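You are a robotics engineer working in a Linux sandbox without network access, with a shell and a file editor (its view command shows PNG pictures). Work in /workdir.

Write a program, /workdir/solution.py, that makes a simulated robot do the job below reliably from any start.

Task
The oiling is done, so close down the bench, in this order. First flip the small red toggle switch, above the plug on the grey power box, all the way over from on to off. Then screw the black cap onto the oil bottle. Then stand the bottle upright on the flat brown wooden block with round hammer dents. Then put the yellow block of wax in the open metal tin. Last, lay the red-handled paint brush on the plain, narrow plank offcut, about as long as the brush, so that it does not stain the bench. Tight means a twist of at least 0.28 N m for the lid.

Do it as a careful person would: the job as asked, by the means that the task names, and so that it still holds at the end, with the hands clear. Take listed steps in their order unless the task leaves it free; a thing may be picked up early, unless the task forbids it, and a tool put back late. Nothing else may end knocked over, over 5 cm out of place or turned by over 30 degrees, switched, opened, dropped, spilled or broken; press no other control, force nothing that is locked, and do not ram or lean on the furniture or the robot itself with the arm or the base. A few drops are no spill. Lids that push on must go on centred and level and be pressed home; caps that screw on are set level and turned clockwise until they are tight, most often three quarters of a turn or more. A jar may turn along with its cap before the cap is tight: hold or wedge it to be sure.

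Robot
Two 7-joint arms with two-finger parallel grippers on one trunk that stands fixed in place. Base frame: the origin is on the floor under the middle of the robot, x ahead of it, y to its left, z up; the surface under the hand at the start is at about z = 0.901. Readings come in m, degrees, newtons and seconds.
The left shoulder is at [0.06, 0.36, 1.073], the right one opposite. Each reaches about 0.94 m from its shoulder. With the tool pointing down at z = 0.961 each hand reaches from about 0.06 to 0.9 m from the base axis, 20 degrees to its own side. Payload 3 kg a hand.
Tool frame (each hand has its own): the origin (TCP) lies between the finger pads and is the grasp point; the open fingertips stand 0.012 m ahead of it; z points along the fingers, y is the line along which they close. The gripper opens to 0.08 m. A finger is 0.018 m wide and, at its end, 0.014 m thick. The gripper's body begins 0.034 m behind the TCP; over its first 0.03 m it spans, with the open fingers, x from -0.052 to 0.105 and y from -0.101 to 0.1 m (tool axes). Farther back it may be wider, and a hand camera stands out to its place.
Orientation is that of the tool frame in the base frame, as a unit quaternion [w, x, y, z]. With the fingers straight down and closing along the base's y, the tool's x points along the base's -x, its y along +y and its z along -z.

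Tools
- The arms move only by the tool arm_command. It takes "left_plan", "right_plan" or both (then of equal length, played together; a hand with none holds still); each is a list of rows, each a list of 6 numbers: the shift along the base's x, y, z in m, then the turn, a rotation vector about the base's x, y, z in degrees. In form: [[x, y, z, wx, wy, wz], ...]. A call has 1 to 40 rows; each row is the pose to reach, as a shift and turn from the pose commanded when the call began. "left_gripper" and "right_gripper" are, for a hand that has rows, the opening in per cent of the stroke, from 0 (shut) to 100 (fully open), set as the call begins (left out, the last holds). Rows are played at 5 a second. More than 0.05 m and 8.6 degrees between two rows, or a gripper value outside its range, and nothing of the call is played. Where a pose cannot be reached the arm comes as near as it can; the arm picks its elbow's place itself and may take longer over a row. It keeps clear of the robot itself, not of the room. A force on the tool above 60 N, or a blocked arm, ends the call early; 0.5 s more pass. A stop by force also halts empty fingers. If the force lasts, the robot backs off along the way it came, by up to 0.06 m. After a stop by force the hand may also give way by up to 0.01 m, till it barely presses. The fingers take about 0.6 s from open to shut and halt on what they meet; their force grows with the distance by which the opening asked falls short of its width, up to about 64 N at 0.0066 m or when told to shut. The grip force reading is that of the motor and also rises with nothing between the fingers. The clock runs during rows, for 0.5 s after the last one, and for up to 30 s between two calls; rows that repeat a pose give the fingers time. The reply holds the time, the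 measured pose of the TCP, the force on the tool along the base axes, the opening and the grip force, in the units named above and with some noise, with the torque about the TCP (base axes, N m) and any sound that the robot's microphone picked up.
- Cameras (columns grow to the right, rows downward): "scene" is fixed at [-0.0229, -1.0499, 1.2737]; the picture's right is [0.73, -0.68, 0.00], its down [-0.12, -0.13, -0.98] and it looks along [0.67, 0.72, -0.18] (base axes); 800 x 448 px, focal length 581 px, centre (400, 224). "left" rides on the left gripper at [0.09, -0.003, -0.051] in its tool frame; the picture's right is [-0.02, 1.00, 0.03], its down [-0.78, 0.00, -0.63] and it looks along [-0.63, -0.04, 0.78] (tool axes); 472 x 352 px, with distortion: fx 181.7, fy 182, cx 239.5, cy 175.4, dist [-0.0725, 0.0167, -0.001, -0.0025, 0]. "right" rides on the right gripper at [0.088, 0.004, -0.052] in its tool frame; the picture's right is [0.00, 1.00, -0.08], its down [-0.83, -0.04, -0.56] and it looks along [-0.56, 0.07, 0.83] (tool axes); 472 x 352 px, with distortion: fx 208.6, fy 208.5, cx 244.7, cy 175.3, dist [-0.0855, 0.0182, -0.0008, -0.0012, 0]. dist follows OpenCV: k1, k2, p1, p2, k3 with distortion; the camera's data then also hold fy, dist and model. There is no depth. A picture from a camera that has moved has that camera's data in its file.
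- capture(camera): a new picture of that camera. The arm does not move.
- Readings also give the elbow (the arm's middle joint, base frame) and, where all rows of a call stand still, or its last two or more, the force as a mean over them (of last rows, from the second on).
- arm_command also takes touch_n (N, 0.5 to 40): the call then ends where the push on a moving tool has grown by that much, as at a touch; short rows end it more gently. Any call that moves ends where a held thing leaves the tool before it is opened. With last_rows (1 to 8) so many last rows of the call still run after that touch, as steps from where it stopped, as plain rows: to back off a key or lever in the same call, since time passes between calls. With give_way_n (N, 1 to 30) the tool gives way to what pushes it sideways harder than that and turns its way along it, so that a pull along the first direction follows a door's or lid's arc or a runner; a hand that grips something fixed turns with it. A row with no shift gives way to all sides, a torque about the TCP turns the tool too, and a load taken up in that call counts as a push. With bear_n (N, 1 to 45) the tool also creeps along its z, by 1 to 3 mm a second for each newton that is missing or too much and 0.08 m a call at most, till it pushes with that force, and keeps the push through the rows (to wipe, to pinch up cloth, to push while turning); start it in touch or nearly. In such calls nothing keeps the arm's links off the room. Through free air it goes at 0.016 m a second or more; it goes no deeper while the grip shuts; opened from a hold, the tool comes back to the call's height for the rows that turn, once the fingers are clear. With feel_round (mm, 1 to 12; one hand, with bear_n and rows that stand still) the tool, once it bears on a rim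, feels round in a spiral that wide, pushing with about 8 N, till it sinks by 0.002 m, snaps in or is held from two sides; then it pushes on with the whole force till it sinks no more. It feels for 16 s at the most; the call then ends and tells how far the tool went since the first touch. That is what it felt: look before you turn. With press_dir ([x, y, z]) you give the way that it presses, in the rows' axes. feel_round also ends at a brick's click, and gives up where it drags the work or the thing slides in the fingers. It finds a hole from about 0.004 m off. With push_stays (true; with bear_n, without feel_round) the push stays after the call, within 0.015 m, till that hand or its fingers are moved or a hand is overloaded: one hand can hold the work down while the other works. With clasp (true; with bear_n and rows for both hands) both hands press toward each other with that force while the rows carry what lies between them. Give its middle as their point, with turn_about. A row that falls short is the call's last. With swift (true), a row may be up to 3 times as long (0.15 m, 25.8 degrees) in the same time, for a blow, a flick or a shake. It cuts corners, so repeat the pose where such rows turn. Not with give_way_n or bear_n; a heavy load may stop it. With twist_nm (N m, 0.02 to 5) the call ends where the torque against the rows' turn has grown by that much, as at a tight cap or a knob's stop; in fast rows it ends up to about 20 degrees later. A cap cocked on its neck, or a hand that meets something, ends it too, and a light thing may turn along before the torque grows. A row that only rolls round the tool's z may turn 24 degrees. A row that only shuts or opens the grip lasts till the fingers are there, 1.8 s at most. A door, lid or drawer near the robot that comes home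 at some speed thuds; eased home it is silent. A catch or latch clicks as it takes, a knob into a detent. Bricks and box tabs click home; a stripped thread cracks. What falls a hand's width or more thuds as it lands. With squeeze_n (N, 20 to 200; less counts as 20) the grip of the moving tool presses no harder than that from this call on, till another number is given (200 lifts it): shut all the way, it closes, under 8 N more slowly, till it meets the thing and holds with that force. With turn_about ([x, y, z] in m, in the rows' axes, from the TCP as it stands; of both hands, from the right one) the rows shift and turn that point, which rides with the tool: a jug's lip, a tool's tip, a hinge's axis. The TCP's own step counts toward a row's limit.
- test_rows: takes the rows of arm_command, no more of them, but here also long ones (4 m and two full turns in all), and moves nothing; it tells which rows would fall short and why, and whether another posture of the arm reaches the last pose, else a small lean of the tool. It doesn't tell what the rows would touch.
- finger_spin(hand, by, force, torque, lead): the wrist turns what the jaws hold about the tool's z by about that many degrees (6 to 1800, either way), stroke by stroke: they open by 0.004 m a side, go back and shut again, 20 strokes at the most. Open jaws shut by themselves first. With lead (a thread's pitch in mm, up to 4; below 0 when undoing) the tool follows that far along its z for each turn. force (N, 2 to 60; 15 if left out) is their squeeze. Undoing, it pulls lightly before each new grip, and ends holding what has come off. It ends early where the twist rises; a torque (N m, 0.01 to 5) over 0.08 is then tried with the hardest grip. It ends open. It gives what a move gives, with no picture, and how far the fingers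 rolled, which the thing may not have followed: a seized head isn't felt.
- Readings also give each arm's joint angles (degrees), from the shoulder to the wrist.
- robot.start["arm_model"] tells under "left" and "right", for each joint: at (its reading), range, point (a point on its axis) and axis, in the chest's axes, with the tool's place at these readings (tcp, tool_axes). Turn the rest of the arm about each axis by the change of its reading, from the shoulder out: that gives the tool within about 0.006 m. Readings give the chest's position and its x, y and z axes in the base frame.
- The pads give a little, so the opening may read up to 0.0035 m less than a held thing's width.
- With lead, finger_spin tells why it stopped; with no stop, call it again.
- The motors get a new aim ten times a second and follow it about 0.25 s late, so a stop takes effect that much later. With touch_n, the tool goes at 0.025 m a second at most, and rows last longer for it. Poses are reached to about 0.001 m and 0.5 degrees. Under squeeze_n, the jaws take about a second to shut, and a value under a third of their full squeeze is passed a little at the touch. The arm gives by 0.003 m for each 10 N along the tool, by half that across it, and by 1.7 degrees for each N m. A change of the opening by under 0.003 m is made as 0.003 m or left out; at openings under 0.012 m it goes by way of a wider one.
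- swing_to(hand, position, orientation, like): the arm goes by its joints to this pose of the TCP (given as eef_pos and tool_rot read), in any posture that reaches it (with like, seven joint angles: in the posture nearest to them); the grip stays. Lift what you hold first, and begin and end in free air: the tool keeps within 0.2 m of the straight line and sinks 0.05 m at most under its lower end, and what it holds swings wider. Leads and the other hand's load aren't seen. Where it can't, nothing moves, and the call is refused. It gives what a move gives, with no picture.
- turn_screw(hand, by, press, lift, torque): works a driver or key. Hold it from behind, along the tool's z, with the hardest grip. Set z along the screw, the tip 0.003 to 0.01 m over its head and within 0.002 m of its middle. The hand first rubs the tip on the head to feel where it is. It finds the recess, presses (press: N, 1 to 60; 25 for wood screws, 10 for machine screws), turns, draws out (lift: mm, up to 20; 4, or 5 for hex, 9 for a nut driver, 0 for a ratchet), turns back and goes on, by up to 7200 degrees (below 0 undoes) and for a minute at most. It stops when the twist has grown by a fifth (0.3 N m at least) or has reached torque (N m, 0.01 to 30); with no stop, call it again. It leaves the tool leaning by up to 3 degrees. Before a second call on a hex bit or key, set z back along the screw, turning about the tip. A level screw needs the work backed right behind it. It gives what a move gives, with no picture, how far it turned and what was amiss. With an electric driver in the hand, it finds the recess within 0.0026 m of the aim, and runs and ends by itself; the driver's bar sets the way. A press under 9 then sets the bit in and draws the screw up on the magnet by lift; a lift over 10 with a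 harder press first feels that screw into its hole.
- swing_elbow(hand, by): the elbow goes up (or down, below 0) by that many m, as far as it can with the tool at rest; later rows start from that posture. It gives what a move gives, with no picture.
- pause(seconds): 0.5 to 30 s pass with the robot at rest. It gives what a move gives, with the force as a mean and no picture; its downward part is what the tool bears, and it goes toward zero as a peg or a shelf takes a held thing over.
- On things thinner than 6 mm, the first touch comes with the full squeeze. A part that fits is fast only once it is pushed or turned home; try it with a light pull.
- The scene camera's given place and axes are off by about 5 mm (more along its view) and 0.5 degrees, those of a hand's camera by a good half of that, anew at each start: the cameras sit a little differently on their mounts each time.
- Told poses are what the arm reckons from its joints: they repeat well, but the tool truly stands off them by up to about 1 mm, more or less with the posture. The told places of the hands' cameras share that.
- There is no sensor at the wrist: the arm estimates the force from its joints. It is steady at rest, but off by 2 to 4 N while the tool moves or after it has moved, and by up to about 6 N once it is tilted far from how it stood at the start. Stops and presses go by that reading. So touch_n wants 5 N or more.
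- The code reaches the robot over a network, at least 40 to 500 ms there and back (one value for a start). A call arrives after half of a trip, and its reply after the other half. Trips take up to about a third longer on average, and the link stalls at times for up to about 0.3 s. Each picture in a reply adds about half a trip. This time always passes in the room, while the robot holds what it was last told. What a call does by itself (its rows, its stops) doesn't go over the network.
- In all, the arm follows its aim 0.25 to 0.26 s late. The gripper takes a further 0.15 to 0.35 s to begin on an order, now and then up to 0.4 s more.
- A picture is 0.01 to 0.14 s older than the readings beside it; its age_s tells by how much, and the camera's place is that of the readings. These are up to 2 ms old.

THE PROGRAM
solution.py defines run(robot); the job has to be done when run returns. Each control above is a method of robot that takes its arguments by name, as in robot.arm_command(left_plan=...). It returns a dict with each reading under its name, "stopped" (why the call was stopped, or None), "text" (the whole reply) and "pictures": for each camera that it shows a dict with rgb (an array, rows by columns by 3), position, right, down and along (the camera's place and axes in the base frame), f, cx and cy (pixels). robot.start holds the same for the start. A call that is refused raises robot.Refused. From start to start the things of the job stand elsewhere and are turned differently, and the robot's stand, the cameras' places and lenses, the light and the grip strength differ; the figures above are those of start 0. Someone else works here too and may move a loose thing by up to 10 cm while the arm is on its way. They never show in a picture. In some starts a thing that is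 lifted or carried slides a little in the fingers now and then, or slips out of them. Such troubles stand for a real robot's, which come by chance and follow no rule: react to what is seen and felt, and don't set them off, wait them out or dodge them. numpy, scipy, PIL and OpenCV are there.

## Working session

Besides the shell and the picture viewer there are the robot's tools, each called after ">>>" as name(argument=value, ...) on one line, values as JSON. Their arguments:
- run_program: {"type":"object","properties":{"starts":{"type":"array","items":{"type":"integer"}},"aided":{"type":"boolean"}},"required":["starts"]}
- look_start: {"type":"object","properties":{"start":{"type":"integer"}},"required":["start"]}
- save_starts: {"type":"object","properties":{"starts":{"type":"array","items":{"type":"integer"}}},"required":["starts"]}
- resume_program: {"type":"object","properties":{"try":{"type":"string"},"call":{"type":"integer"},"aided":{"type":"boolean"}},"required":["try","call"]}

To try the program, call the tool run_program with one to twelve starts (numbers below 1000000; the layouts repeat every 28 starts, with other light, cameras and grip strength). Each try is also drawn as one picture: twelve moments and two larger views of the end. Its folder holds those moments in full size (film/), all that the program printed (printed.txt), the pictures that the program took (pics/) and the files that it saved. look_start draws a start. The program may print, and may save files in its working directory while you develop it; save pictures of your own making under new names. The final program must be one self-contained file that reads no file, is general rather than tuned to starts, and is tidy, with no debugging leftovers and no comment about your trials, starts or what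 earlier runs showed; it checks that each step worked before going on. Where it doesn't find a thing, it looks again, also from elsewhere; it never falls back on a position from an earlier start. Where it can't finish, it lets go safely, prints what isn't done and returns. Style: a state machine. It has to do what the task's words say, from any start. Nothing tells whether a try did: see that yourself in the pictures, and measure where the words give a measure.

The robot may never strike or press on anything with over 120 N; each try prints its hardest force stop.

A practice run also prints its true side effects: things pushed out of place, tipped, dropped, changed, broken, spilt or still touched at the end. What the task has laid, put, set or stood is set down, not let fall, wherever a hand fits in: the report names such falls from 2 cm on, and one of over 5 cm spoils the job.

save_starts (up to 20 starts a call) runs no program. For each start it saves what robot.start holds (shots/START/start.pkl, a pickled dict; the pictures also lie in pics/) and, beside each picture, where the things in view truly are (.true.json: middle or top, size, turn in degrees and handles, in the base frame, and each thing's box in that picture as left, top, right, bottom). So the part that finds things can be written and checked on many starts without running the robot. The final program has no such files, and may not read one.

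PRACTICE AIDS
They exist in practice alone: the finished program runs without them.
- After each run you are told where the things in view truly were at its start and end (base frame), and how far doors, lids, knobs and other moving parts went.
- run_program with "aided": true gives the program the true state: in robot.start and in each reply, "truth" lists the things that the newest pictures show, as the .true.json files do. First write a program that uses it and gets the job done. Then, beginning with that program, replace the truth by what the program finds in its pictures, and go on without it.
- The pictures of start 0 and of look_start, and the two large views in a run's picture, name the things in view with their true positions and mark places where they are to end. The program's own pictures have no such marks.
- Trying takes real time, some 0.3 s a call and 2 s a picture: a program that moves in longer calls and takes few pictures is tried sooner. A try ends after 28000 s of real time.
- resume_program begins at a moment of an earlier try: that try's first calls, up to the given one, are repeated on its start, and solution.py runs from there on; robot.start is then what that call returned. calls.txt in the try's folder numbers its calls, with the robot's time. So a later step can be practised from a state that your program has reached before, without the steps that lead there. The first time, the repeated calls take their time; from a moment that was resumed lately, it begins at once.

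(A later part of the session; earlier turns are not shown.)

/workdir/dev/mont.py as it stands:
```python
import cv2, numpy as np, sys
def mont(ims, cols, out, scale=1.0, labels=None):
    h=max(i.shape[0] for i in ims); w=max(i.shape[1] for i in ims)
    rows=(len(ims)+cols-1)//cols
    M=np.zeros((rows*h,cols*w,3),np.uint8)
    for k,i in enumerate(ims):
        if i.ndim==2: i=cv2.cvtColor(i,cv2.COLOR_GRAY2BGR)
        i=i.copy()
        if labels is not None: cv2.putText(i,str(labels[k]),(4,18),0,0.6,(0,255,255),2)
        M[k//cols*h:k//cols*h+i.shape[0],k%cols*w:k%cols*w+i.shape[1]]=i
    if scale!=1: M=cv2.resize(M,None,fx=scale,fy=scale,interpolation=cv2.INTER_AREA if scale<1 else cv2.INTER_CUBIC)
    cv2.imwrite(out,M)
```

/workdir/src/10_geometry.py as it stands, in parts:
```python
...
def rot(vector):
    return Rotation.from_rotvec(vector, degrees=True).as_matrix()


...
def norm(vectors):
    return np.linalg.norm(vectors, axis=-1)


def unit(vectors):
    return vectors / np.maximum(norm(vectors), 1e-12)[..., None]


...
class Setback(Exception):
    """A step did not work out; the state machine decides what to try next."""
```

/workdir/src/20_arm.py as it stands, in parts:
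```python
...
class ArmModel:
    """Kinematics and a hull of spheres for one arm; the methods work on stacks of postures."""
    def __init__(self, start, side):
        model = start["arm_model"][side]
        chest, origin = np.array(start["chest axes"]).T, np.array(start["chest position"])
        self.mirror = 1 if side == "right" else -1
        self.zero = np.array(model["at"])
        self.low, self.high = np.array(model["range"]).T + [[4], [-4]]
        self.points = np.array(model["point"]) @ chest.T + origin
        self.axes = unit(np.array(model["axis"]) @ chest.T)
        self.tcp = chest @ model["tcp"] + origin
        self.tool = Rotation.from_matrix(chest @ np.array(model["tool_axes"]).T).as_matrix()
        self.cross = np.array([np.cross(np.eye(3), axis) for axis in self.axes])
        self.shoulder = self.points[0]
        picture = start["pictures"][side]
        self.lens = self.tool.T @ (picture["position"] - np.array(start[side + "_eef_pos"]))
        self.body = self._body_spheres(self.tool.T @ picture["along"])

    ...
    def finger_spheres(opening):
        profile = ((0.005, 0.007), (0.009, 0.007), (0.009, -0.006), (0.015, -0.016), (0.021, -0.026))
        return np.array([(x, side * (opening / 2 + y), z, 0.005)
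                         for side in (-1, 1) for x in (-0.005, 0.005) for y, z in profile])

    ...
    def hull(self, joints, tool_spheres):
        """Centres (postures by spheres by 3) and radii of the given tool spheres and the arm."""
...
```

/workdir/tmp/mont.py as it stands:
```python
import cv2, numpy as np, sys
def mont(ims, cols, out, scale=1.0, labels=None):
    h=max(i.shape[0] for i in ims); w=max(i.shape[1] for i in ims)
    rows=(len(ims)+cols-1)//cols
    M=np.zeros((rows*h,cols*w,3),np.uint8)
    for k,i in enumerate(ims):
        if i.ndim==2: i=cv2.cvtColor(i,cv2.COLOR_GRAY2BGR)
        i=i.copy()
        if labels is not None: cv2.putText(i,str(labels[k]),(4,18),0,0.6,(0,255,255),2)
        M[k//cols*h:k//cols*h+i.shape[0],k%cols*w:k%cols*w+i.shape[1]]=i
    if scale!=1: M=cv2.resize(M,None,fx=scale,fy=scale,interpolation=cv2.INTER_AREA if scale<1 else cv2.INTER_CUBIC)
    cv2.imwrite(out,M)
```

>>> run_program(starts=[3,4,5,6,9,11,13,15,19,21,22,25], aided=true)

```text
start 3: the program ran to its end; ended at 70 s after 48 calls; force stops 0; side effects: none; picture: runs/009_start3/film.png
truly, at the start (base frame, m): power switch middle [0.756, -0.654, 1.108], turned to 24.9 degrees (shut -25.0, open 25.0); linseed oil bottle middle [0.635, -0.063, 0.986], turned -127.0 degrees; striking block middle [0.7, -0.155, 0.915], turned -54.0 degrees; beeswax block middle [0.474, -0.377, 0.914], turned -32.0 degrees; open tin middle [0.88, -0.442, 0.933], turned 103.0 degrees; paint brush middle [0.574, -0.518, 0.91], turned -48.0 degrees; wood offcut middle [0.445, -0.004, 0.92], turned -147.0 degrees
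truly, at the end (base frame, m): linseed oil bottle middle [0.635, -0.063, 0.986], turned -127.0 degrees; striking block middle [0.7, -0.155, 0.915], turned -54.0 degrees; beeswax block middle [0.474, -0.377, 0.914], turned -32.0 degrees; open tin middle [0.88, -0.442, 0.933], turned 103.0 degrees; paint brush middle [0.574, -0.518, 0.91], turned -48.0 degrees; wood offcut middle [0.445, -0.004, 0.92], turned -147.0 degrees; wing nut middle [0.896, -0.556, 0.919], turned -50.0 degrees; battery charger middle [0.692, -0.453, 0.929], turned -50.0 degrees; battery charger plug middle [0.756, -0.653, 1.017], turned -140.0 degrees; wood chip middle [1.031, -0.472, 0.904], turned -92.0 degrees; battery charger cord middle [0.742, -0.603, 0.922]; wood chip middle [0.706, -0.311, 0.904], turned -32.0 degrees; oak peg middle [0.81, -0.226, 0.914], turned -130.0 degrees; wood chip middle [1.062, -0.313, 0.904], turned 56.0 degrees; felt pad middle [1.147, -0.529, 0.966]; second timber screw middle [1.064, -0.181, 1.055], slid to 0.0 (shut 0.0, open 0.035)
truly, parts that move: power switch turns from -25 (shut) to 25 (open) degrees: 24.9 at the start, 24.9 to 24.9 on the way, 24.9 at the end; vice jaw slides from -70 (shut) to 49 (open) mm: -0 at the start, -0 to -0 on the way, -0 at the end; vice handle turns from 0 (shut) to 360 (open) degrees: -0 at the start, -0 to -0 on the way, -0 at the end; second timber screw slides from 0 (shut) to 35 (open) mm: 0 at the start, 0 to 0 on the way, 0 at the end; bolt drawer slides from 0 (shut) to 330 (open) mm: 0 at the start, 0 to 0 on the way, 0 at the end

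start 4: the program ran to its end; ended at 64 s after 48 calls; force stops 0; side effects: none; picture: runs/009_start4/film.png
truly, at the start (base frame, m): power switch middle [0.992, 0.202, 1.106], turned to 24.9 degrees (shut -25.0, open 25.0); linseed oil bottle middle [0.409, 0.302, 0.983], turned -174.0 degrees; striking block middle [0.452, 0.513, 0.912], turned -152.0 degrees; beeswax block middle [0.646, 0.214, 0.911], turned 110.0 degrees; open tin middle [0.826, 0.454, 0.93], turned 30.0 degrees; paint brush middle [0.784, 0.149, 0.908], turned 1.0 degrees; wood offcut middle [0.336, 0.156, 0.916], turned -163.0 degrees; oak peg middle [0.621, 0.502, 0.911], turned -47.0 degrees; lid middle [0.545, 0.242, 0.907], turned -54.0 degrees
truly, at the end (base frame, m): power switch middle [0.992, 0.202, 1.106], turned to 24.9 degrees (shut -25.0, open 25.0); linseed oil bottle middle [0.409, 0.302, 0.983], turned -174.0 degrees; striking block middle [0.452, 0.513, 0.912], turned -152.0 degrees; beeswax block middle [0.646, 0.214, 0.911], turned 110.0 degrees; open tin middle [0.826, 0.454, 0.93], turned 30.0 degrees; paint brush middle [0.784, 0.149, 0.908], turned 1.0 degrees; wood offcut middle [0.336, 0.156, 0.916], turned -163.0 degrees; wood chip middle [0.697, 0.371, 0.901], turned -142.0 degrees; battery charger middle [0.796, 0.276, 0.926], turned 2.0 degrees; oak peg middle [0.621, 0.502, 0.911], turned -47.0 degrees; wing nut middle [1.003, 0.372, 0.918], turned 2.0 degrees; wood chip middle [1.026, 0.527, 0.901], turned -96.0 degrees; second timber screw middle [0.813, 0.737, 1.052], slid to 0.0 (shut 0.0, open 0.035); battery charger cord middle [0.944, 0.222, 0.92]; battery charger plug middle [0.991, 0.202, 1.014], turned -88.0 degrees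; pine cleat middle [0.812, 0.767, 1.029], turned 2.0 degrees
truly, parts that move: power switch turns from -25 (shut) to 25 (open) degrees: 24.9 at the start, 24.9 to 24.9 on the way, 24.9 at the end; second timber screw slides from 0 (shut) to 35 (open) mm: 0 at the start, 0 to 0 on the way, 0 at the end; vice jaw slides from -70 (shut) to 49 (open) mm: -0 at the start, -0 to -0 on the way, -0 at the end; vice handle turns from 0 (shut) to 360 (open) degrees: -0 at the start, -0 to -0 on the way, -0 at the end; bolt drawer slides from 0 (shut) to 330 (open) mm: 0 at the start, 0 to 0 on the way, 0 at the end; first timber screw slides from 0 (shut) to 35 (open) mm: 0 at the start, 0 to 0 on the way, 0 at the end

start 5: the program ran to its end; ended at 74 s after 48 calls; force stops 0; side effects: none; picture: runs/009_start5/film.png
truly, at the start (base frame, m): power switch middle [0.899, -0.506, 1.106], turned to 24.9 degrees (shut -25.0, open 25.0); linseed oil bottle middle [0.752, -0.067, 0.983], turned -149.0 degrees; striking block middle [0.668, 0.085, 0.912], turned 33.0 degrees; beeswax block middle [0.685, -0.232, 0.911], turned 24.0 degrees; open tin middle [0.931, -0.197, 0.93], turned 85.0 degrees; paint brush middle [0.728, -0.422, 0.908], turned -37.0 degrees; wood offcut middle [0.511, -0.019, 0.915], turned -64.0 degrees; lid middle [0.532, -0.21, 0.907], turned -34.0 degrees
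truly, at the end (base frame, m): linseed oil bottle middle [0.752, -0.067, 0.983], turned -149.0 degrees; striking block middle [0.668, 0.085, 0.912], turned 33.0 degrees; beeswax block middle [0.685, -0.232, 0.911], turned 24.0 degrees; open tin middle [0.931, -0.197, 0.93], turned 85.0 degrees; paint brush middle [0.728, -0.422, 0.908], turned -37.0 degrees; wood offcut middle [0.511, -0.019, 0.915], turned -64.0 degrees; battery charger middle [0.803, -0.319, 0.926], turned -41.0 degrees; wood chip middle [0.791, -0.169, 0.902], turned 141.0 degrees; oak peg middle [0.905, -0.06, 0.911], turned -130.0 degrees; wing nut middle [1.021, -0.387, 0.918], turned -41.0 degrees; battery charger cord middle [0.877, -0.458, 0.92]; battery charger plug middle [0.898, -0.505, 1.014], turned -131.0 degrees; wood chip middle [1.143, -0.282, 0.901], turned 108.0 degrees; second timber screw middle [1.125, 0.012, 1.052], slid to 0.0 (shut 0.0, open 0.035); pine cleat middle [1.144, 0.034, 1.029], turned -41.0 degrees; wooden mallet middle [1.049, 0.162, 0.936], turned 49.0 degrees
truly, parts that move: power switch turns from -25 (shut) to 25 (open) degrees: 24.9 at the start, 24.9 to 24.9 on the way, 24.9 at the end; vice jaw slides from -70 (shut) to 49 (open) mm: -0 at the start, -0 to -0 on the way, -0 at the end; vice handle turns from 0 (shut) to 360 (open) degrees: -0 at the start, -0 to -0 on the way, -0 at the end; bolt drawer slides from 0 (shut) to 330 (open) mm: 0 at the start, 0 to 0 on the way, 0 at the end; second timber screw slides from 0 (shut) to 35 (open) mm: 0 at the start, 0 to 0 on the way, 0 at the end; first timber screw slides from 0 (shut) to 35 (open) mm: 0 at the start, 0 to 0 on the way, 0 at the end

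start 6: the program ran to its end; ended at 59 s after 48 calls; force stops 0; side effects: none; picture: runs/009_start6/film.png
truly, at the start (base frame, m): power switch middle [0.86, -0.582, 1.104], turned to 24.9 degrees (shut -25.0, open 25.0); linseed oil bottle middle [0.643, -0.162, 0.981], turned 56.0 degrees; striking block middle [0.643, 0.046, 0.909], turned 50.0 degrees; beeswax block middle [0.491, -0.309, 0.909], turned 43.0 degrees; open tin middle [0.919, -0.275, 0.928], turned 165.0 degrees; paint brush middle [0.672, -0.475, 0.906], turned -43.0 degrees; wood offcut middle [0.44, -0.134, 0.916], turned 91.0 degrees
truly, at the end (base frame, m): power switch middle [0.86, -0.582, 1.104], turned to 24.9 degrees (shut -25.0, open 25.0); linseed oil bottle middle [0.643, -0.162, 0.981], turned 56.0 degrees; striking block middle [0.643, 0.046, 0.909], turned 50.0 degrees; beeswax block middle [0.491, -0.309, 0.909], turned 43.0 degrees; open tin middle [0.919, -0.275, 0.928], turned 165.0 degrees; paint brush middle [0.672, -0.475, 0.906], turned -43.0 degrees; wood offcut middle [0.44, -0.134, 0.916], turned 91.0 degrees; battery charger middle [0.773, -0.39, 0.924], turned -43.0 degrees; wood chip middle [0.769, -0.247, 0.899], turned -95.0 degrees; oak peg middle [0.829, -0.128, 0.909], turned -108.0 degrees; wing nut middle [0.987, -0.469, 0.914], turned -43.0 degrees; wood chip middle [1.117, -0.371, 0.899], turned -73.0 degrees; battery charger cord middle [0.84, -0.533, 0.918]; battery charger plug middle [0.859, -0.581, 1.012], turned -133.0 degrees; second timber screw middle [1.11, -0.076, 1.05], slid to 0.0 (shut 0.0, open 0.035); pine cleat middle [1.13, -0.054, 1.027], turned -43.0 degrees
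truly, parts that move: power switch turns from -25 (shut) to 25 (open) degrees: 24.9 at the start, 24.9 to 24.9 on the way, 24.9 at the end; vice jaw slides from -70 (shut) to 49 (open) mm: -0 at the start, -0 to -0 on the way, -0 at the end; vice handle turns from 0 (shut) to 360 (open) degrees: -0 at the start, -0 to -0 on the way, -0 at the end; bolt drawer slides from 0 (shut) to 330 (open) mm: 0 at the start, 0 to 0 on the way, 0 at the end; second timber screw slides from 0 (shut) to 35 (open) mm: 0 at the start, 0 to 0 on the way, 0 at the end

start 9: the program ran to its end; ended at 63 s after 48 calls; force stops 0; side effects: none; picture: runs/009_start9/film.png
truly, at the start (base frame, m): power switch middle [0.819, -0.682, 1.102], turned to 24.9 degrees (shut -25.0, open 25.0); linseed oil bottle middle [0.636, -0.263, 0.979], turned 175.0 degrees; striking block middle [0.739, -0.151, 0.909], turned -159.0 degrees; beeswax block middle [0.592, -0.45, 0.907], turned 38.0 degrees; open tin middle [0.851, -0.337, 0.926], turned 60.0 degrees; paint brush middle [0.676, -0.622, 0.904], turned -51.0 degrees; wood offcut middle [0.471, -0.181, 0.912], turned -171.0 degrees; lid middle [0.529, -0.419, 0.903], turned -91.0 degrees
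truly, at the end (base frame, m): power switch middle [0.819, -0.682, 1.102], turned to 24.9 degrees (shut -25.0, open 25.0); linseed oil bottle middle [0.636, -0.263, 0.979], turned 175.0 degrees; striking block middle [0.739, -0.151, 0.909], turned -159.0 degrees; beeswax block middle [0.592, -0.45, 0.907], turned 38.0 degrees; open tin middle [0.851, -0.337, 0.926], turned 60.0 degrees; paint brush middle [0.676, -0.622, 0.904], turned -51.0 degrees; wood offcut middle [0.471, -0.181, 0.912], turned -171.0 degrees; oak peg middle [0.833, -0.246, 0.907], turned -156.0 degrees; wood chip middle [0.764, -0.33, 0.897], turned 140.0 degrees; battery charger middle [0.743, -0.486, 0.922], turned -46.0 degrees; second timber screw middle [1.096, -0.19, 1.048], slid to 0.0 (shut 0.0, open 0.035); wing nut middle [0.953, -0.576, 0.912], turned -46.0 degrees; wooden mallet middle [1.036, -0.033, 0.932], turned 44.0 degrees; wood chip middle [1.073, -0.482, 0.897], turned -30.0 degrees; pine cleat middle [1.118, -0.169, 1.025], turned -46.0 degrees; battery charger cord middle [0.802, -0.633, 0.916]
truly, parts that move: power switch turns from -25 (shut) to 25 (open) degrees: 24.9 at the start, 24.9 to 24.9 on the way, 24.9 at the end; vice jaw slides from -70 (shut) to 49 (open) mm: -0 at the start, -0 to -0 on the way, -0 at the end; vice handle turns from 0 (shut) to 360 (open) degrees: -0 at the start, -0 to -0 on the way, -0 at the end; bolt drawer slides from 0 (shut) to 330 (open) mm: 0 at the start, 0 to 0 on the way, 0 at the end; second timber screw slides from 0 (shut) to 35 (open) mm: 0 at the start, 0 to 0 on the way, 0 at the end

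start 11: the program ran to its end; ended at 55 s after 48 calls; force stops 0; side effects: none; picture: runs/009_start11/film.png
truly, at the start (base frame, m): power switch middle [0.811, -0.635, 1.108], turned to 24.9 degrees (shut -25.0, open 25.0); linseed oil bottle middle [0.617, -0.297, 0.986], turned -6.0 degrees; striking block middle [0.656, -0.141, 0.915], turned -35.0 degrees; beeswax block middle [0.433, -0.305, 0.914], turned 76.0 degrees; open tin middle [0.796, -0.3, 0.933], turned -18.0 degrees; paint brush middle [0.648, -0.575, 0.91], turned 140.0 degrees; wood offcut middle [0.523, -0.036, 0.919], turned -129.0 degrees; lid middle [0.523, -0.334, 0.91], turned -65.0 degrees
truly, at the end (base frame, m): power switch middle [0.811, -0.635, 1.108], turned to 24.9 degrees (shut -25.0, open 25.0); linseed oil bottle middle [0.617, -0.297, 0.986], turned -6.0 degrees; striking block middle [0.656, -0.141, 0.915], turned -35.0 degrees; beeswax block middle [0.433, -0.305, 0.914], turned 76.0 degrees; open tin middle [0.796, -0.3, 0.933], turned -18.0 degrees; paint brush middle [0.648, -0.575, 0.91], turned 140.0 degrees; wood offcut middle [0.523, -0.036, 0.919], turned -129.0 degrees; oak peg middle [0.738, -0.21, 0.914], turned -112.0 degrees; wood chip middle [0.714, -0.318, 0.904], turned -12.0 degrees; battery charger middle [0.707, -0.452, 0.929], turned -38.0 degrees; second timber screw middle [1.015, -0.109, 1.055], slid to 0.0 (shut 0.0, open 0.035); wooden mallet middle [0.931, 0.02, 0.937], turned 51.0 degrees; wing nut middle [0.928, -0.511, 0.921], turned -38.0 degrees; pine cleat middle [1.034, -0.086, 1.032], turned -38.0 degrees; wood chip middle [1.048, -0.389, 0.904], turned 50.0 degrees; lid middle [0.523, -0.334, 0.91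], turned -65.0 degrees
truly, parts that move: power switch turns from -25 (shut) to 25 (open) degrees: 24.9 at the start, 24.9 to 24.9 on the way, 24.9 at the end; vice jaw slides from -70 (shut) to 49 (open) mm: -0 at the start, -0 to -0 on the way, -0 at the end; vice handle turns from 0 (shut) to 360 (open) degrees: -0 at the start, -0 to -0 on the way, -0 at the end; second timber screw slides from 0 (shut) to 35 (open) mm: 0 at the start, 0 to 0 on the way, 0 at the end; bolt drawer slides from 0 (shut) to 330 (open) mm: 0 at the start, 0 to 0 on the way, 0 at the end

start 13: the program ran to its end; ended at 60 s after 48 calls; force stops 0; side effects: none; picture: runs/009_start13/film.png
truly, at the start (base frame, m): power switch middle [0.712, -0.679, 1.109], turned to 24.9 degrees (shut -25.0, open 25.0); linseed oil bottle middle [0.556, -0.244, 0.986], turned 129.0 degrees; striking block middle [0.587, 0.052, 0.915], turned -144.0 degrees; beeswax block middle [0.541, -0.403, 0.914], turned 36.0 degrees; open tin middle [0.747, -0.141, 0.934], turned 130.0 degrees; paint brush middle [0.544, -0.547, 0.911], turned -53.0 degrees; wood offcut middle [0.357, -0.069, 0.92], turned 38.0 degrees
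truly, at the end (base frame, m): power switch middle [0.712, -0.679, 1.109], turned to 24.9 degrees (shut -25.0, open 25.0); linseed oil bottle middle [0.556, -0.244, 0.986], turned 129.0 degrees; striking block middle [0.587, 0.052, 0.915], turned -144.0 degrees; beeswax block middle [0.541, -0.403, 0.914], turned 36.0 degrees; open tin middle [0.747, -0.141, 0.934], turned 130.0 degrees; paint brush middle [0.544, -0.547, 0.911], turned -53.0 degrees; wood offcut middle [0.357, -0.069, 0.92], turned 38.0 degrees; oak peg middle [0.798, -0.252, 0.914], turned -133.0 degrees; wooden mallet middle [0.988, -0.052, 0.939], turned 38.0 degrees; wood chip middle [0.689, -0.327, 0.904], turned 139.0 degrees; oak peg middle [0.935, 0.014, 0.914], turned -143.0 degrees; oak peg middle [0.962, -0.013, 0.914], turned -142.0 degrees; second timber screw middle [1.033, -0.214, 1.055], slid to 0.0 (shut 0.0, open 0.035); oak peg middle [1.02, -0.094, 0.914], turned -141.0 degrees; pine cleat middle [1.056, -0.196, 1.032], turned -52.0 degrees; first timber screw middle [1.08, -0.177, 1.055], slid to 0.0 (shut 0.0, open 0.035)
truly, parts that move: power switch turns from -25 (shut) to 25 (open) degrees: 24.9 at the start, 24.9 to 24.9 on the way, 24.9 at the end; vice jaw slides from -70 (shut) to 49 (open) mm: -0 at the start, -0 to -0 on the way, -0 at the end; vice handle turns from 0 (shut) to 360 (open) degrees: -0 at the start, -0 to -0 on the way, -0 at the end; bolt drawer slides from 0 (shut) to 330 (open) mm: 0 at the start, 0 to 0 on the way, 0 at the end; second timber screw slides from 0 (shut) to 35 (open) mm: 0 at the start, 0 to 0 on the way, 0 at the end; first timber screw slides from 0 (shut) to 35 (open) mm: 0 at the start, 0 to 0 on the way, 0 at the end

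start 15: the program ran to its end; ended at 59 s after 48 calls; force stops 0; side effects: none; picture: runs/009_start15/film.png
truly, at the start (base frame, m): power switch middle [0.887, -0.386, 1.109], turned to 24.9 degrees (shut -25.0, open 25.0); linseed oil bottle middle [0.609, -0.022, 0.986], turned 133.0 degrees; striking block middle [0.763, 0.093, 0.915], turned -34.0 degrees; beeswax block middle [0.701, -0.084, 0.914], turned 53.0 degrees; open tin middle [0.912, -0.058, 0.933], turned -135.0 degrees; paint brush middle [0.688, -0.281, 0.911], turned -46.0 degrees; wood offcut middle [0.518, 0.146, 0.918], turned 168.0 degrees; battery charger plug middle [0.887, -0.386, 1.017], turned -130.0 degrees; lid middle [0.555, -0.154, 0.91], turned -56.0 degrees
truly, at the end (base frame, m): power switch middle [0.887, -0.386, 1.109], turned to 24.9 degrees (shut -25.0, open 25.0); linseed oil bottle middle [0.609, -0.022, 0.986], turned 133.0 degrees; striking block middle [0.763, 0.093, 0.915], turned -34.0 degrees; beeswax block middle [0.701, -0.084, 0.914], turned 53.0 degrees; open tin middle [0.912, -0.058, 0.933], turned -135.0 degrees; paint brush middle [0.688, -0.281, 0.911], turned -46.0 degrees; wood offcut middle [0.518, 0.146, 0.918], turned 168.0 degrees; wood chip middle [0.794, -0.05, 0.904], turned -97.0 degrees; battery charger middle [0.79, -0.2, 0.929], turned -40.0 degrees; oak peg middle [0.877, 0.051, 0.914], turned -118.0 degrees; wing nut middle [1.009, -0.266, 0.92], turned -40.0 degrees; battery charger cord middle [0.865, -0.339, 0.923]; battery charger plug middle [0.887, -0.386, 1.017], turned -130.0 degrees; wood chip middle [1.118, -0.156, 0.904], turned -124.0 degrees; second timber screw middle [1.108, 0.133,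 1.055], slid to 0.0 (shut 0.0, open 0.035); pine cleat middle [1.128, 0.156, 1.032], turned 140.0 degrees
truly, parts that move: power switch turns from -25 (shut) to 25 (open) degrees: 24.9 at the start, 24.9 to 24.9 on the way, 24.9 at the end; vice jaw slides from -70 (shut) to 49 (open) mm: -0 at the start, -0 to -0 on the way, -0 at the end; vice handle turns from 0 (shut) to 360 (open) degrees: -0 at the start, -0 to -0 on the way, -0 at the end; bolt drawer slides from 0 (shut) to 330 (open) mm: 0 at the start, 0 to 0 on the way, 0 at the end; second timber screw slides from 0 (shut) to 35 (open) mm: 0 at the start, 0 to 0 on the way, 0 at the end

start 19: the program ran to its end; ended at 65 s after 48 calls; force stops 0; side effects: none; picture: runs/009_start19/film.png
truly, at the start (base frame, m): power switch middle [0.744, -0.667, 1.111], turned to 24.9 degrees (shut -25.0, open 25.0); linseed oil bottle middle [0.548, -0.228, 0.988], turned 56.0 degrees; striking block middle [0.559, -0.018, 0.916], turned 158.0 degrees; beeswax block middle [0.603, -0.324, 0.916], turned 152.0 degrees; open tin middle [0.786, -0.38, 0.936], turned -36.0 degrees; paint brush middle [0.564, -0.538, 0.913], turned -47.0 degrees; wood offcut middle [0.303, -0.106, 0.921], turned 52.0 degrees
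truly, at the end (base frame, m): linseed oil bottle middle [0.548, -0.228, 0.988], turned 56.0 degrees; striking block middle [0.559, -0.018, 0.916], turned 158.0 degrees; beeswax block middle [0.603, -0.324, 0.916], turned 152.0 degrees; open tin middle [0.786, -0.38, 0.936], turned -36.0 degrees; paint brush middle [0.564, -0.538, 0.913], turned -47.0 degrees; wood offcut middle [0.303, -0.106, 0.921], turned 52.0 degrees; wood chip middle [0.694, -0.33, 0.906], turned 149.0 degrees; battery charger middle [0.67, -0.47, 0.931], turned -47.0 degrees; oak peg middle [0.752, -0.208, 0.917], turned -177.0 degrees; wing nut middle [0.879, -0.562, 0.923], turned -47.0 degrees; wood chip middle [1.014, -0.465, 0.906], turned -42.0 degrees; battery charger cord middle [0.728, -0.617, 0.925]; second timber screw middle [1.027, -0.178, 1.057], slid to 0.0 (shut 0.0, open 0.035); pine cleat middle [1.049, -0.158, 1.034], turned -47.0 degrees; wooden mallet middle [0.969, -0.02, 0.94], turned 43.0 degrees; lid middle [0.473, -0.381, 0.912], turned -69.0 degrees
truly, parts that move: power switch turns from -25 (shut) to 25 (open) degrees: 24.9 at the start, 24.9 to 24.9 on the way, 24.9 at the end; vice jaw slides from -70 (shut) to 49 (open) mm: -0 at the start, -0 to -0 on the way, -0 at the end; vice handle turns from 0 (shut) to 360 (open) degrees: -0 at the start, -0 to -0 on the way, -0 at the end; second timber screw slides from 0 (shut) to 35 (open) mm: 0 at the start, 0 to 0 on the way, 0 at the end

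start 21: the program ran to its end; ended at 59 s after 48 calls; force stops 0; side effects: none; picture: runs/009_start21/film.png
truly, at the start (base frame, m): power switch middle [0.949, 0.237, 1.115], turned to 24.9 degrees (shut -25.0, open 25.0); linseed oil bottle middle [0.496, 0.308, 0.993], turned 129.0 degrees; striking block middle [0.361, 0.524, 0.921], turned -175.0 degrees; beeswax block middle [0.596, 0.251, 0.921], turned 82.0 degrees; open tin middle [0.768, 0.486, 0.94], turned -176.0 degrees; paint brush middle [0.75, 0.169, 0.917], turned 8.0 degrees; wood offcut middle [0.33, 0.228, 0.926], turned 36.0 degrees; lid middle [0.513, 0.2, 0.917], turned 54.0 degrees
truly, at the end (base frame, m): power switch middle [0.949, 0.237, 1.115], turned to 24.9 degrees (shut -25.0, open 25.0); linseed oil bottle middle [0.496, 0.308, 0.993], turned 129.0 degrees; striking block middle [0.361, 0.524, 0.921], turned -175.0 degrees; beeswax block middle [0.596, 0.251, 0.921], turned 82.0 degrees; open tin middle [0.768, 0.486, 0.94], turned -176.0 degrees; paint brush middle [0.75, 0.169, 0.917], turned 8.0 degrees; wood offcut middle [0.33, 0.228, 0.926], turned 36.0 degrees; oak peg middle [0.591, 0.505, 0.921], turned -65.0 degrees; battery charger middle [0.749, 0.302, 0.936], turned 4.0 degrees; wing nut middle [0.951, 0.407, 0.927], turned 4.0 degrees; wood chip middle [0.843, 0.67, 0.911], turned 156.0 degrees; wood chip middle [0.963, 0.58, 0.911], turned -65.0 degrees; pine cleat middle [0.742, 0.793, 1.038], turned 4.0 degrees; battery charger plug middle [0.948, 0.237, 1.024], turned -86.0 degrees; battery charger cord middle [0.9, 0.255, 0.929]; wooden mallet middle [0.584, 0.816, 0.944], turned 94.0 degrees
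truly, parts that move: power switch turns from -25 (shut) to 25 (open) degrees: 24.9 at the start, 24.9 to 24.9 on the way, 24.9 at the end; second timber screw slides from 0 (shut) to 35 (open) mm: 0 at the start, 0 to 0 on the way, 0 at the end; first timber screw slides from 0 (shut) to 35 (open) mm: 0 at the start, 0 to 0 on the way, 0 at the end; vice jaw slides from -70 (shut) to 49 (open) mm: -0 at the start, -0 to -0 on the way, -0 at the end; vice handle turns from 0 (shut) to 360 (open) degrees: -0 at the start, -0 to -0 on the way, -0 at the end; bolt drawer slides from 0 (shut) to 330 (open) mm: 0 at the start, 0 to 0 on the way, 0 at the end

start 22: the program ran to its end; ended at 68 s after 48 calls; force stops 0; side effects: none; picture: runs/009_start22/film.png
truly, at the start (base frame, m): power switch middle [0.813, -0.656, 1.103], turned to 24.9 degrees (shut -25.0, open 25.0); linseed oil bottle middle [0.564, -0.255, 0.981], turned 175.0 degrees; striking block middle [0.655, -0.128, 0.909], turned -33.0 degrees; beeswax block middle [0.787, -0.342, 0.909], turned 44.0 degrees; open tin middle [0.914, -0.409, 0.928], turned -16.0 degrees; paint brush middle [0.625, -0.555, 0.905], turned -39.0 degrees; wood offcut middle [0.469, -0.043, 0.913], turned 83.0 degrees; lid middle [0.527, -0.433, 0.905], turned -19.0 degrees
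truly, at the end (base frame, m): power switch middle [0.813, -0.656, 1.103], turned to 24.9 degrees (shut -25.0, open 25.0); linseed oil bottle middle [0.564, -0.255, 0.981], turned 175.0 degrees; striking block middle [0.655, -0.128, 0.909], turned -33.0 degrees; beeswax block middle [0.787, -0.342, 0.909], turned 44.0 degrees; open tin middle [0.914, -0.409, 0.928], turned -16.0 degrees; paint brush middle [0.625, -0.555, 0.905], turned -39.0 degrees; wood offcut middle [0.469, -0.043, 0.913], turned 83.0 degrees; wing nut middle [0.934, -0.536, 0.913], turned -40.0 degrees; wood chip middle [1.046, -0.421, 0.899], turned -94.0 degrees; battery charger middle [0.716, -0.469, 0.924], turned -40.0 degrees; battery charger plug middle [0.812, -0.655, 1.012], turned -130.0 degrees; battery charger cord middle [0.791, -0.608, 0.917]; wood chip middle [0.714, -0.316, 0.899], turned 135.0 degrees; wood chip middle [1.046, -0.281, 0.899], turned -155.0 degrees; felt pad middle [1.177, -0.465, 0.961]; second timber screw middle [1.035, -0.136, 1.05], slid to 0.0 (shut 0.0, open 0.035)
truly, parts that move: power switch turns from -25 (shut) to 25 (open) degrees: 24.9 at the start, 24.9 to 24.9 on the way, 24.9 at the end; vice jaw slides from -70 (shut) to 49 (open) mm: -0 at the start, -0 to -0 on the way, -0 at the end; vice handle turns from 0 (shut) to 360 (open) degrees: -0 at the start, -0 to -0 on the way, -0 at the end; second timber screw slides from 0 (shut) to 35 (open) mm: 0 at the start, 0 to 0 on the way, 0 at the end; bolt drawer slides from 0 (shut) to 330 (open) mm: 0 at the start, 0 to 0 on the way, 0 at the end

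start 25: the program ran to its end; ended at 66 s after 48 calls; force stops 0; side effects: none; picture: runs/009_start25/film.png
truly, at the start (base frame, m): power switch middle [0.987, -0.166, 1.116], turned to 24.9 degrees (shut -25.0, open 25.0); linseed oil bottle middle [0.559, -0.068, 0.993], turned 41.0 degrees; striking block middle [0.489, 0.168, 0.922], turned -9.0 degrees; beeswax block middle [0.574, 0.023, 0.921], turned 12.0 degrees; open tin middle [0.649, -0.066, 0.94], turned 92.0 degrees; paint brush middle [0.777, -0.206, 0.918], turned -4.0 degrees; wood offcut middle [0.372, -0.074, 0.928], turned -128.0 degrees; oak peg middle [0.649, 0.172, 0.921], turned -69.0 degrees; wooden mallet middle [0.675, 0.443, 0.944], turned 89.0 degrees; wood chip middle [0.687, 0.029, 0.911], turned 180.0 degrees; oak peg middle [0.582, 0.422, 0.921], turned -98.0 degrees
truly, at the end (base frame, m): power switch middle [0.987, -0.166, 1.116], turned to 24.9 degrees (shut -25.0, open 25.0); linseed oil bottle middle [0.559, -0.068, 0.993], turned 41.0 degrees; striking block middle [0.489, 0.168, 0.922], turned -9.0 degrees; beeswax block middle [0.574, 0.023, 0.921], turned 12.0 degrees; open tin middle [0.649, -0.066, 0.94], turned 92.0 degrees; paint brush middle [0.777, -0.206, 0.918], turned -4.0 degrees; wood offcut middle [0.372, -0.074, 0.928], turned -128.0 degrees; lid middle [0.629, -0.151, 0.917], turned 34.0 degrees; wood chip middle [0.687, 0.029, 0.911], turned 180.0 degrees; battery charger middle [0.793, -0.084, 0.936], turned -1.0 degrees; oak peg middle [0.649, 0.172, 0.921], turned -69.0 degrees; battery charger cord middle [0.939, -0.144, 0.93]; battery charger plug middle [0.986, -0.166, 1.024], turned -91.0 degrees; vice jaw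 middle [0.75, -0.316, 0.843], slid to -0.0 (shut -0.07, open 0.049); wing nut middle [1.005, 0.003, 0.927], turned -1.0 degrees; vice handle middle [0.75, -0.318, 0.809], turned to -0.0 degrees (shut 0.0, open 360.0)
truly, parts that move: power switch turns from -25 (shut) to 25 (open) degrees: 24.9 at the start, 24.9 to 24.9 on the way, 24.9 at the end; second timber screw slides from 0 (shut) to 35 (open) mm: 0 at the start, 0 to 0 on the way, 0 at the end; first timber screw slides from 0 (shut) to 35 (open) mm: 0 at the start, 0 to 0 on the way, 0 at the end; vice jaw slides from -70 (shut) to 49 (open) mm: -0 at the start, -0 to -0 on the way, -0 at the end; vice handle turns from 0 (shut) to 360 (open) degrees: -0 at the start, -0 to -0 on the way, -0 at the end
```

```bash
cd /workdir; grep . runs/009*/log.txt | cut -c1-200
```

```text
(no output)
```

```bash
cd /workdir; cat > src/30_views.py <<'E'
# ---------------------------------------------------------------------------------- pictures

NOMINAL_BENCH = 0.901


@dataclass
class Grid:
    """A square raster on a level plane: columns run along x, rows along y."""
    centre: np.ndarray
    reach: float
    cell: float

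    @property
    def size(self):
        return (2 * int(self.reach / self.cell) + 1,) * 2

    def point(self, pixels, z):
        flat = self.centre[:2] + (np.asarray(pixels, float) - self.size[0] // 2) * self.cell
        return np.concatenate([flat, np.full(flat.shape[:-1] + (1,), z)], axis=-1)


class View:
    """A hand camera's picture, free of lens distortion, with the robot's own parts masked.

    `mount` is the shift and turn by which the camera sits off its told place; all views of
    one camera share it.
    """
    SIZE = (520, 380)

    def __init__(self, picture, mount, spheres, radii):
        self.mount = mount
        self.told_position = np.array(picture["position"])
        self.told_axes = np.array([picture[key] for key in ("right", "down", "along")]).T
        self.focal = picture["f"]
        lens = np.array([[self.focal, 0, picture["cx"]], [0, picture["fy"], picture["cy"]], [0, 0, 1]])
        self.matrix = np.array([[self.focal, 0, self.SIZE[0] / 2],
                                [0, self.focal, self.SIZE[1] / 2], [0, 0, 1]])
        maps = cv2.initUndistortRectifyMap(lens, np.array(picture["dist"]), None, self.matrix,
                                           self.SIZE, cv2.CV_32FC1)
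        raw = np.asarray(picture["rgb"], np.float32)
        self.rgb = cv2.remap(raw, *maps, cv2.INTER_CUBIC, borderMode=cv2.BORDER_REPLICATE).clip(0)
        self.tone = cv2.GaussianBlur(np.sqrt(self.rgb + 8), (0, 0), 0.7)
        self.clear = cv2.remap(np.ones(raw.shape[:2], np.float32), *maps, cv2.INTER_NEAREST)
        self.apply_mount()
        self._mask(spheres, radii)

    def apply_mount(self):
        self.position = self.told_position + self.told_axes @ self.mount[:3]
        self.axes = self.told_axes @ rot(self.mount[3:])

    def _mask(self, spheres, radii):
        pixels = np.stack(np.meshgrid(*(np.arange(0, n, 4) + 1.5 for n in self.SIZE)), axis=-1)
        offsets, radii = spheres - self.position, radii + 0.002
        outside = norm(offsets) > radii + 0.03
        edge = np.sqrt(1 - (radii[outside] / norm(offsets[outside])) ** 2)
        free = (unit(self.rays(pixels)) @ unit(offsets[outside]).T < edge).all(axis=-1)
        self.clear *= cv2.resize(free.astype(np.float32), self.SIZE, interpolation=cv2.INTER_NEAREST)

    def project(self, points):
        seen = (points - self.position) @ self.axes @ self.matrix.T
        return np.where(seen[..., 2:] > 0.02, seen[..., :2] / np.maximum(seen[..., 2:], 0.02), -99)

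    def rays(self, pixels):
        flat = (pixels - self.matrix[:2, 2]) / self.focal
        return flat @ self.axes[:, :2].T + self.axes[:, 2]

    def on_plane(self, pixels, z):
        rays = self.rays(pixels)
        return self.position + rays * (z - self.position[2]) / np.minimum(rays[..., 2:], -1e-3)

    @staticmethod
    def sample(image, pixels):
        spots = pixels.reshape(-1, pixels.shape[-2], 2).astype(np.float32)
        return cv2.remap(image, spots, None, cv2.INTER_LINEAR).reshape(pixels.shape[:-1]
                                                                       + image.shape[2:])

    def from_above(self, image, grid, z):
        """The image as it would be laid out on the level plane at height z."""
        plane = np.column_stack([[grid.cell, 0, 0], [0, grid.cell, 0],
                                 grid.point([0, 0], z) - self.position])
        return cv2.warpPerspective(image, self.matrix @ self.axes.T @ plane, grid.size,
                                   flags=cv2.INTER_LINEAR | cv2.WARP_INVERSE_MAP)

    def clear_from_above(self, grid, z):
        """Where that plane is seen unmasked and not at too flat an angle."""
        columns, rows = np.meshgrid(*(np.arange(n, dtype=np.float32) - n / 2 for n in self.SIZE))
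        down = -(columns * self.axes[2, 0] + rows * self.axes[2, 1] + self.focal * self.axes[2, 2])
        steep = down > 0.4 * np.sqrt(columns ** 2 + rows ** 2 + self.focal ** 2)
        return cv2.erode(self.from_above(self.clear * steep, grid, z), np.ones((5, 5)))


def matched_spots(views, grid):
    """Corners that two views both show near the bench top: view, pixel, other view, pixel."""
    half, slack = 7, 9
    flats = [view.from_above(view.tone.mean(axis=2), grid, NOMINAL_BENCH) for view in views]
    masks = [cv2.erode(view.clear_from_above(grid, NOMINAL_BENCH), np.ones((21, 21))) > 0.9
             for view in views]
    border = half + slack
    pairs = []
    for i, flat in enumerate(flats):
        inner = np.zeros(flat.shape, np.uint8)
        inner[border:-border, border:-border] = masks[i][border:-border, border:-border]
        corners = cv2.goodFeaturesToTrack(flat, 350, 0.001, 8, mask=inner, blockSize=7)
        for x, y in [] if corners is None else corners[:, 0].astype(int):
            patch = flat[y - half:y + half + 1, x - half:x + half + 1]
            for j in (j for j in range(len(views)) if j != i and masks[j][y, x]):
                window = flats[j][y - border:y + border + 1, x - border:x + border + 1]
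                fit = cv2.matchTemplate(window, patch, cv2.TM_CCOEFF_NORMED)
                _, best, _, (u, v) = cv2.minMaxLoc(fit)
                if best < 0.88 or min(u, v) == 0 or max(u, v) == 2 * slack:
                    continue
                near = fit[v - 1:v + 2, u - 1:u + 2].astype(float)
                slope = np.array([near[1, 2] - near[1, 0], near[2, 1] - near[0, 1]]) / 2
                skew = (near[0, 2] + near[2, 0] - near[0, 0] - near[2, 2]) / 4
                bend = np.array([[2 * best - near[1, 0] - near[1, 2], skew],
                                 [skew, 2 * best - near[0, 1] - near[2, 1]]])
                if np.linalg.eigvalsh(bend)[0] > max(0.015, 1 - best):
                    there = np.array([x + u, y + v]) - slack + np.linalg.solve(bend, slope)
                    pairs.append((i, views[i].project(grid.point([x, y], NOMINAL_BENCH)),
                                  j, views[j].project(grid.point(there, NOMINAL_BENCH))))
    return pairs


def calibrate(views, mounts, grid):
    """Set the cameras' mounts so that the views agree; returns the height of the bench top."""
    pairs = matched_spots(views, grid)
    if len(pairs) < 30:
        raise Setback("the pictures show too little of the bench")
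    first, first_pixels, second, second_pixels = map(np.array, zip(*pairs))
    owners, pixels = np.r_[first, second], np.r_[first_pixels, second_pixels]
    spread = np.r_[np.tile([0.003] * 3 + [0.3] * 3, len(mounts)), 0.01]

    def misfits(values, softness):
        for k, mount in enumerate(mounts):
            mount[:] = (values * spread)[6 * k:6 * k + 6]
        spots, slants = np.zeros((2, len(owners), 2))
        for i, view in enumerate(views):
            view.apply_mount()
            points = view.on_plane(pixels[owners == i], NOMINAL_BENCH + values[-1] * spread[-1])
            spots[owners == i] = points[:, :2]
            slants[owners == i] = (points - view.position)[:, :2] / (view.position - points)[:, 2:]
        apart, parallax = np.subtract(*np.split(spots, 2)), unit(np.subtract(*np.split(slants, 2)))
        sideways = (apart[:, 0] * parallax[:, 1] - apart[:, 1] * parallax[:, 0]) / softness
        upward = (apart * parallax).sum(axis=1) / softness
        errors = np.r_[sideways, upward]
        return np.r_[errors / np.sqrt(1 + errors ** 2), values * 0.0007 / softness]

    values = np.zeros(len(spread))
    for softness in (0.006, 0.003, 0.0015):
        values = least_squares(misfits, values, args=(softness,), max_nfev=25).x
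    misfits(values, 1)
    return NOMINAL_BENCH + values[-1] * spread[-1]


E
cat > dev/data.py <<'E'
import glob,pickle,re,time,sys,os
os.environ.setdefault('OPENBLAS_NUM_THREADS','1')
sys.path.insert(0,'/workdir/dev')
from mont import mont
for f in sorted(glob.glob('/workdir/src/*.py')): exec(compile(open(f).read(),f,'exec'))
cv2.setNumThreads(1)
np.set_printoptions(precision=1,suppress=True,linewidth=200)
RUNS={int(re.search(r'start(\d+)',d).group(1)):d for d in sorted(glob.glob('/workdir/runs/00[89]_*')+glob.glob('/workdir/data/*'))}
def load(s,cal=True):
    P=[p for p in pickle.load(open(RUNS[s]+'/pics.pkl','rb')) if p['cam']!='scene']
    st=dict(P[0]['readings']); st['pictures']={p['cam']:p for p in P[:2]}
    M={h:ArmModel(st,h) for h in('left','right')}; mounts={h:np.zeros(6) for h in M}
    V=[]
    for p in P:
        r=p['readings']; C=[M[h].hull(np.array(r[h+'_joint angles']),np.vstack([M[h].body,M[h].finger_spheres(r[h+'_opening'])]+([p['load'][h]] if 'load' in p else []))) for h in M]
        v=View(p,mounts[p['cam']],np.vstack([c[0][0] for c in C]),np.concatenate([c[1] for c in C])); v.tag=p['tag']; v.truth=p['truth']; v.cam=p['cam']; v.readings=r; V.append(v)
    T={}
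    for p in P[::-1]: T.update(p['truth'])
    S=[v for v in V if v.tag=='survey']; mid=np.mean([v.position[1] for v in S[2:]])
    z=None
    if cal:
        f=RUNS[s]+'/cal.pkl'
        if cal=='new' or not os.path.exists(f):
            z=calibrate(S,list(mounts.values()),Grid(np.array([0.65,mid]),0.55,0.002)); pickle.dump((z,mounts),open(f,'wb'))
        else:
            z,m=pickle.load(open(f,'rb'))
            for h in m: mounts[h][:]=m[h]
            for v in V: v.apply_mount()
    return V,T,z,mounts,mid
E
cat > tmp/a.py <<'E'
exec(open('/workdir/dev/data.py').read())
from multiprocessing import Pool
def f(s):
    t=time.time(); V,T,z,m,mid=load(s,'new'); 
    return f"{s} {time.time()-t:.1f}s dz {1e3*(z-T['open tin']['foot_top_z'][0]):.1f} "+' '.join(f"{a[:3]*1e3} {a[3:].round(2)*10}" for a in m.values())
for o in Pool(2).map(f,sorted(RUNS)): print(o)
V,T,z,m,mid=load(5)
g=Grid(np.array([0.65,mid]),0.55,0.002); S=V[:12]; pr=matched_spots(S,g); print(len(pr))
ims=[(v.rgb*(0.5+0.5*v.clear[...,None])).clip(0,255).astype('u1')[...,::-1].copy() for v in S]
for i,a,j,b in pr:
    d=norm(S[i].on_plane(a,z)-S[j].on_plane(b,z)); cv2.circle(ims[i],tuple(a.astype(int)),2,(0,255,0) if d<0.0015 else (0,0,255),-1)
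mont(ims,4,'tmp/a.png',0.8)
E
python3 tmp/a.py
```

```text
1 1.5s dz 0.4 [-0.9  4.7 -3.2] [ 1.7 -1.5 -1.7] [ 1.1 -1.8 -2. ] [-1.9  1.9  1.4]
2 1.5s dz -0.9 [ 2.3  0.9 -0.1] [-0.3  1.8  0.1] [ 1.7 -1.1  4.1] [ 2.2 -1.9 -1. ]
3 1.7s dz -0.2 [-1.5  2.7 -0.1] [ 0.8 -0.6 -1.4] [ 1.1 -1.7 -4.6] [ 1.   1.3 -0.9]
4 1.6s dz -2.0 [ 3.   0.2 -3.7] [-0.6 -4.   0.7] [ 1.3  0.2 -4.2] [ 3.2 -3.7 -3.9]
5 1.9s dz 0.4 [1.7 4.  4.2] [-4.5 -2.9 -2.5] [ 1.4 -4.1 -3.7] [ 0.9 -1.5 -1.1]
6 1.6s dz -0.1 [ 2.7  3.1 -1. ] [ 0.9 -0.6  0.1] [ 1.1  1.3 -2.6] [ 1.3 -4.8  1.5]
9 1.6s dz -0.1 [ 0.6  2.7 -5.3] [-1.8 -1.   1.5] [ 2.  -1.  -6.7] [ 0.5 -0.6 -1.9]
11 1.5s dz -0.6 [ 0.2  1.2 -0.6] [-2.1  0.5 -1.9] [-1.3 -0.2 -2.1] [-0.1  0.6 -1. ]
13 1.6s dz 2.1 [-0.   2.1  4.5] [0.8 3.9 0. ] [-1.5 -1.3 -4.8] [-0.4  0.4  1.8]
15 1.6s dz -0.5 [-1.1  0.6 -0. ] [-1.3 -3.   0.1] [ 0.7 -1.6  7.8] [-0.5  0.7  2.1]
19 1.4s dz 1.1 [ 3.   1.3 -2.4] [1.3 2.9 1. ] [-1.5  0.  -0.3] [-0.2  0.   0.6]
21 1.4s dz -0.6 [0.6 1.9 4.8] [-1.8  0.2  0.6] [ 4.7  3.4 -3.2] [ 0.9 -3.6 -1.5]
22 1.5s dz -0.8 [ 3.1  2.9 -2.4] [2.6 0.6 4.4] [ 0.1  1.6 -2.9] [ 1.4 -1.2  1.3]
25 1.5s dz -0.7 [ 1.4 -1.   5. ] [0.2 0.1 1. ] [ 2.1 -3.9 -1.5] [-2.3 -0.1  0.5]
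3238
```

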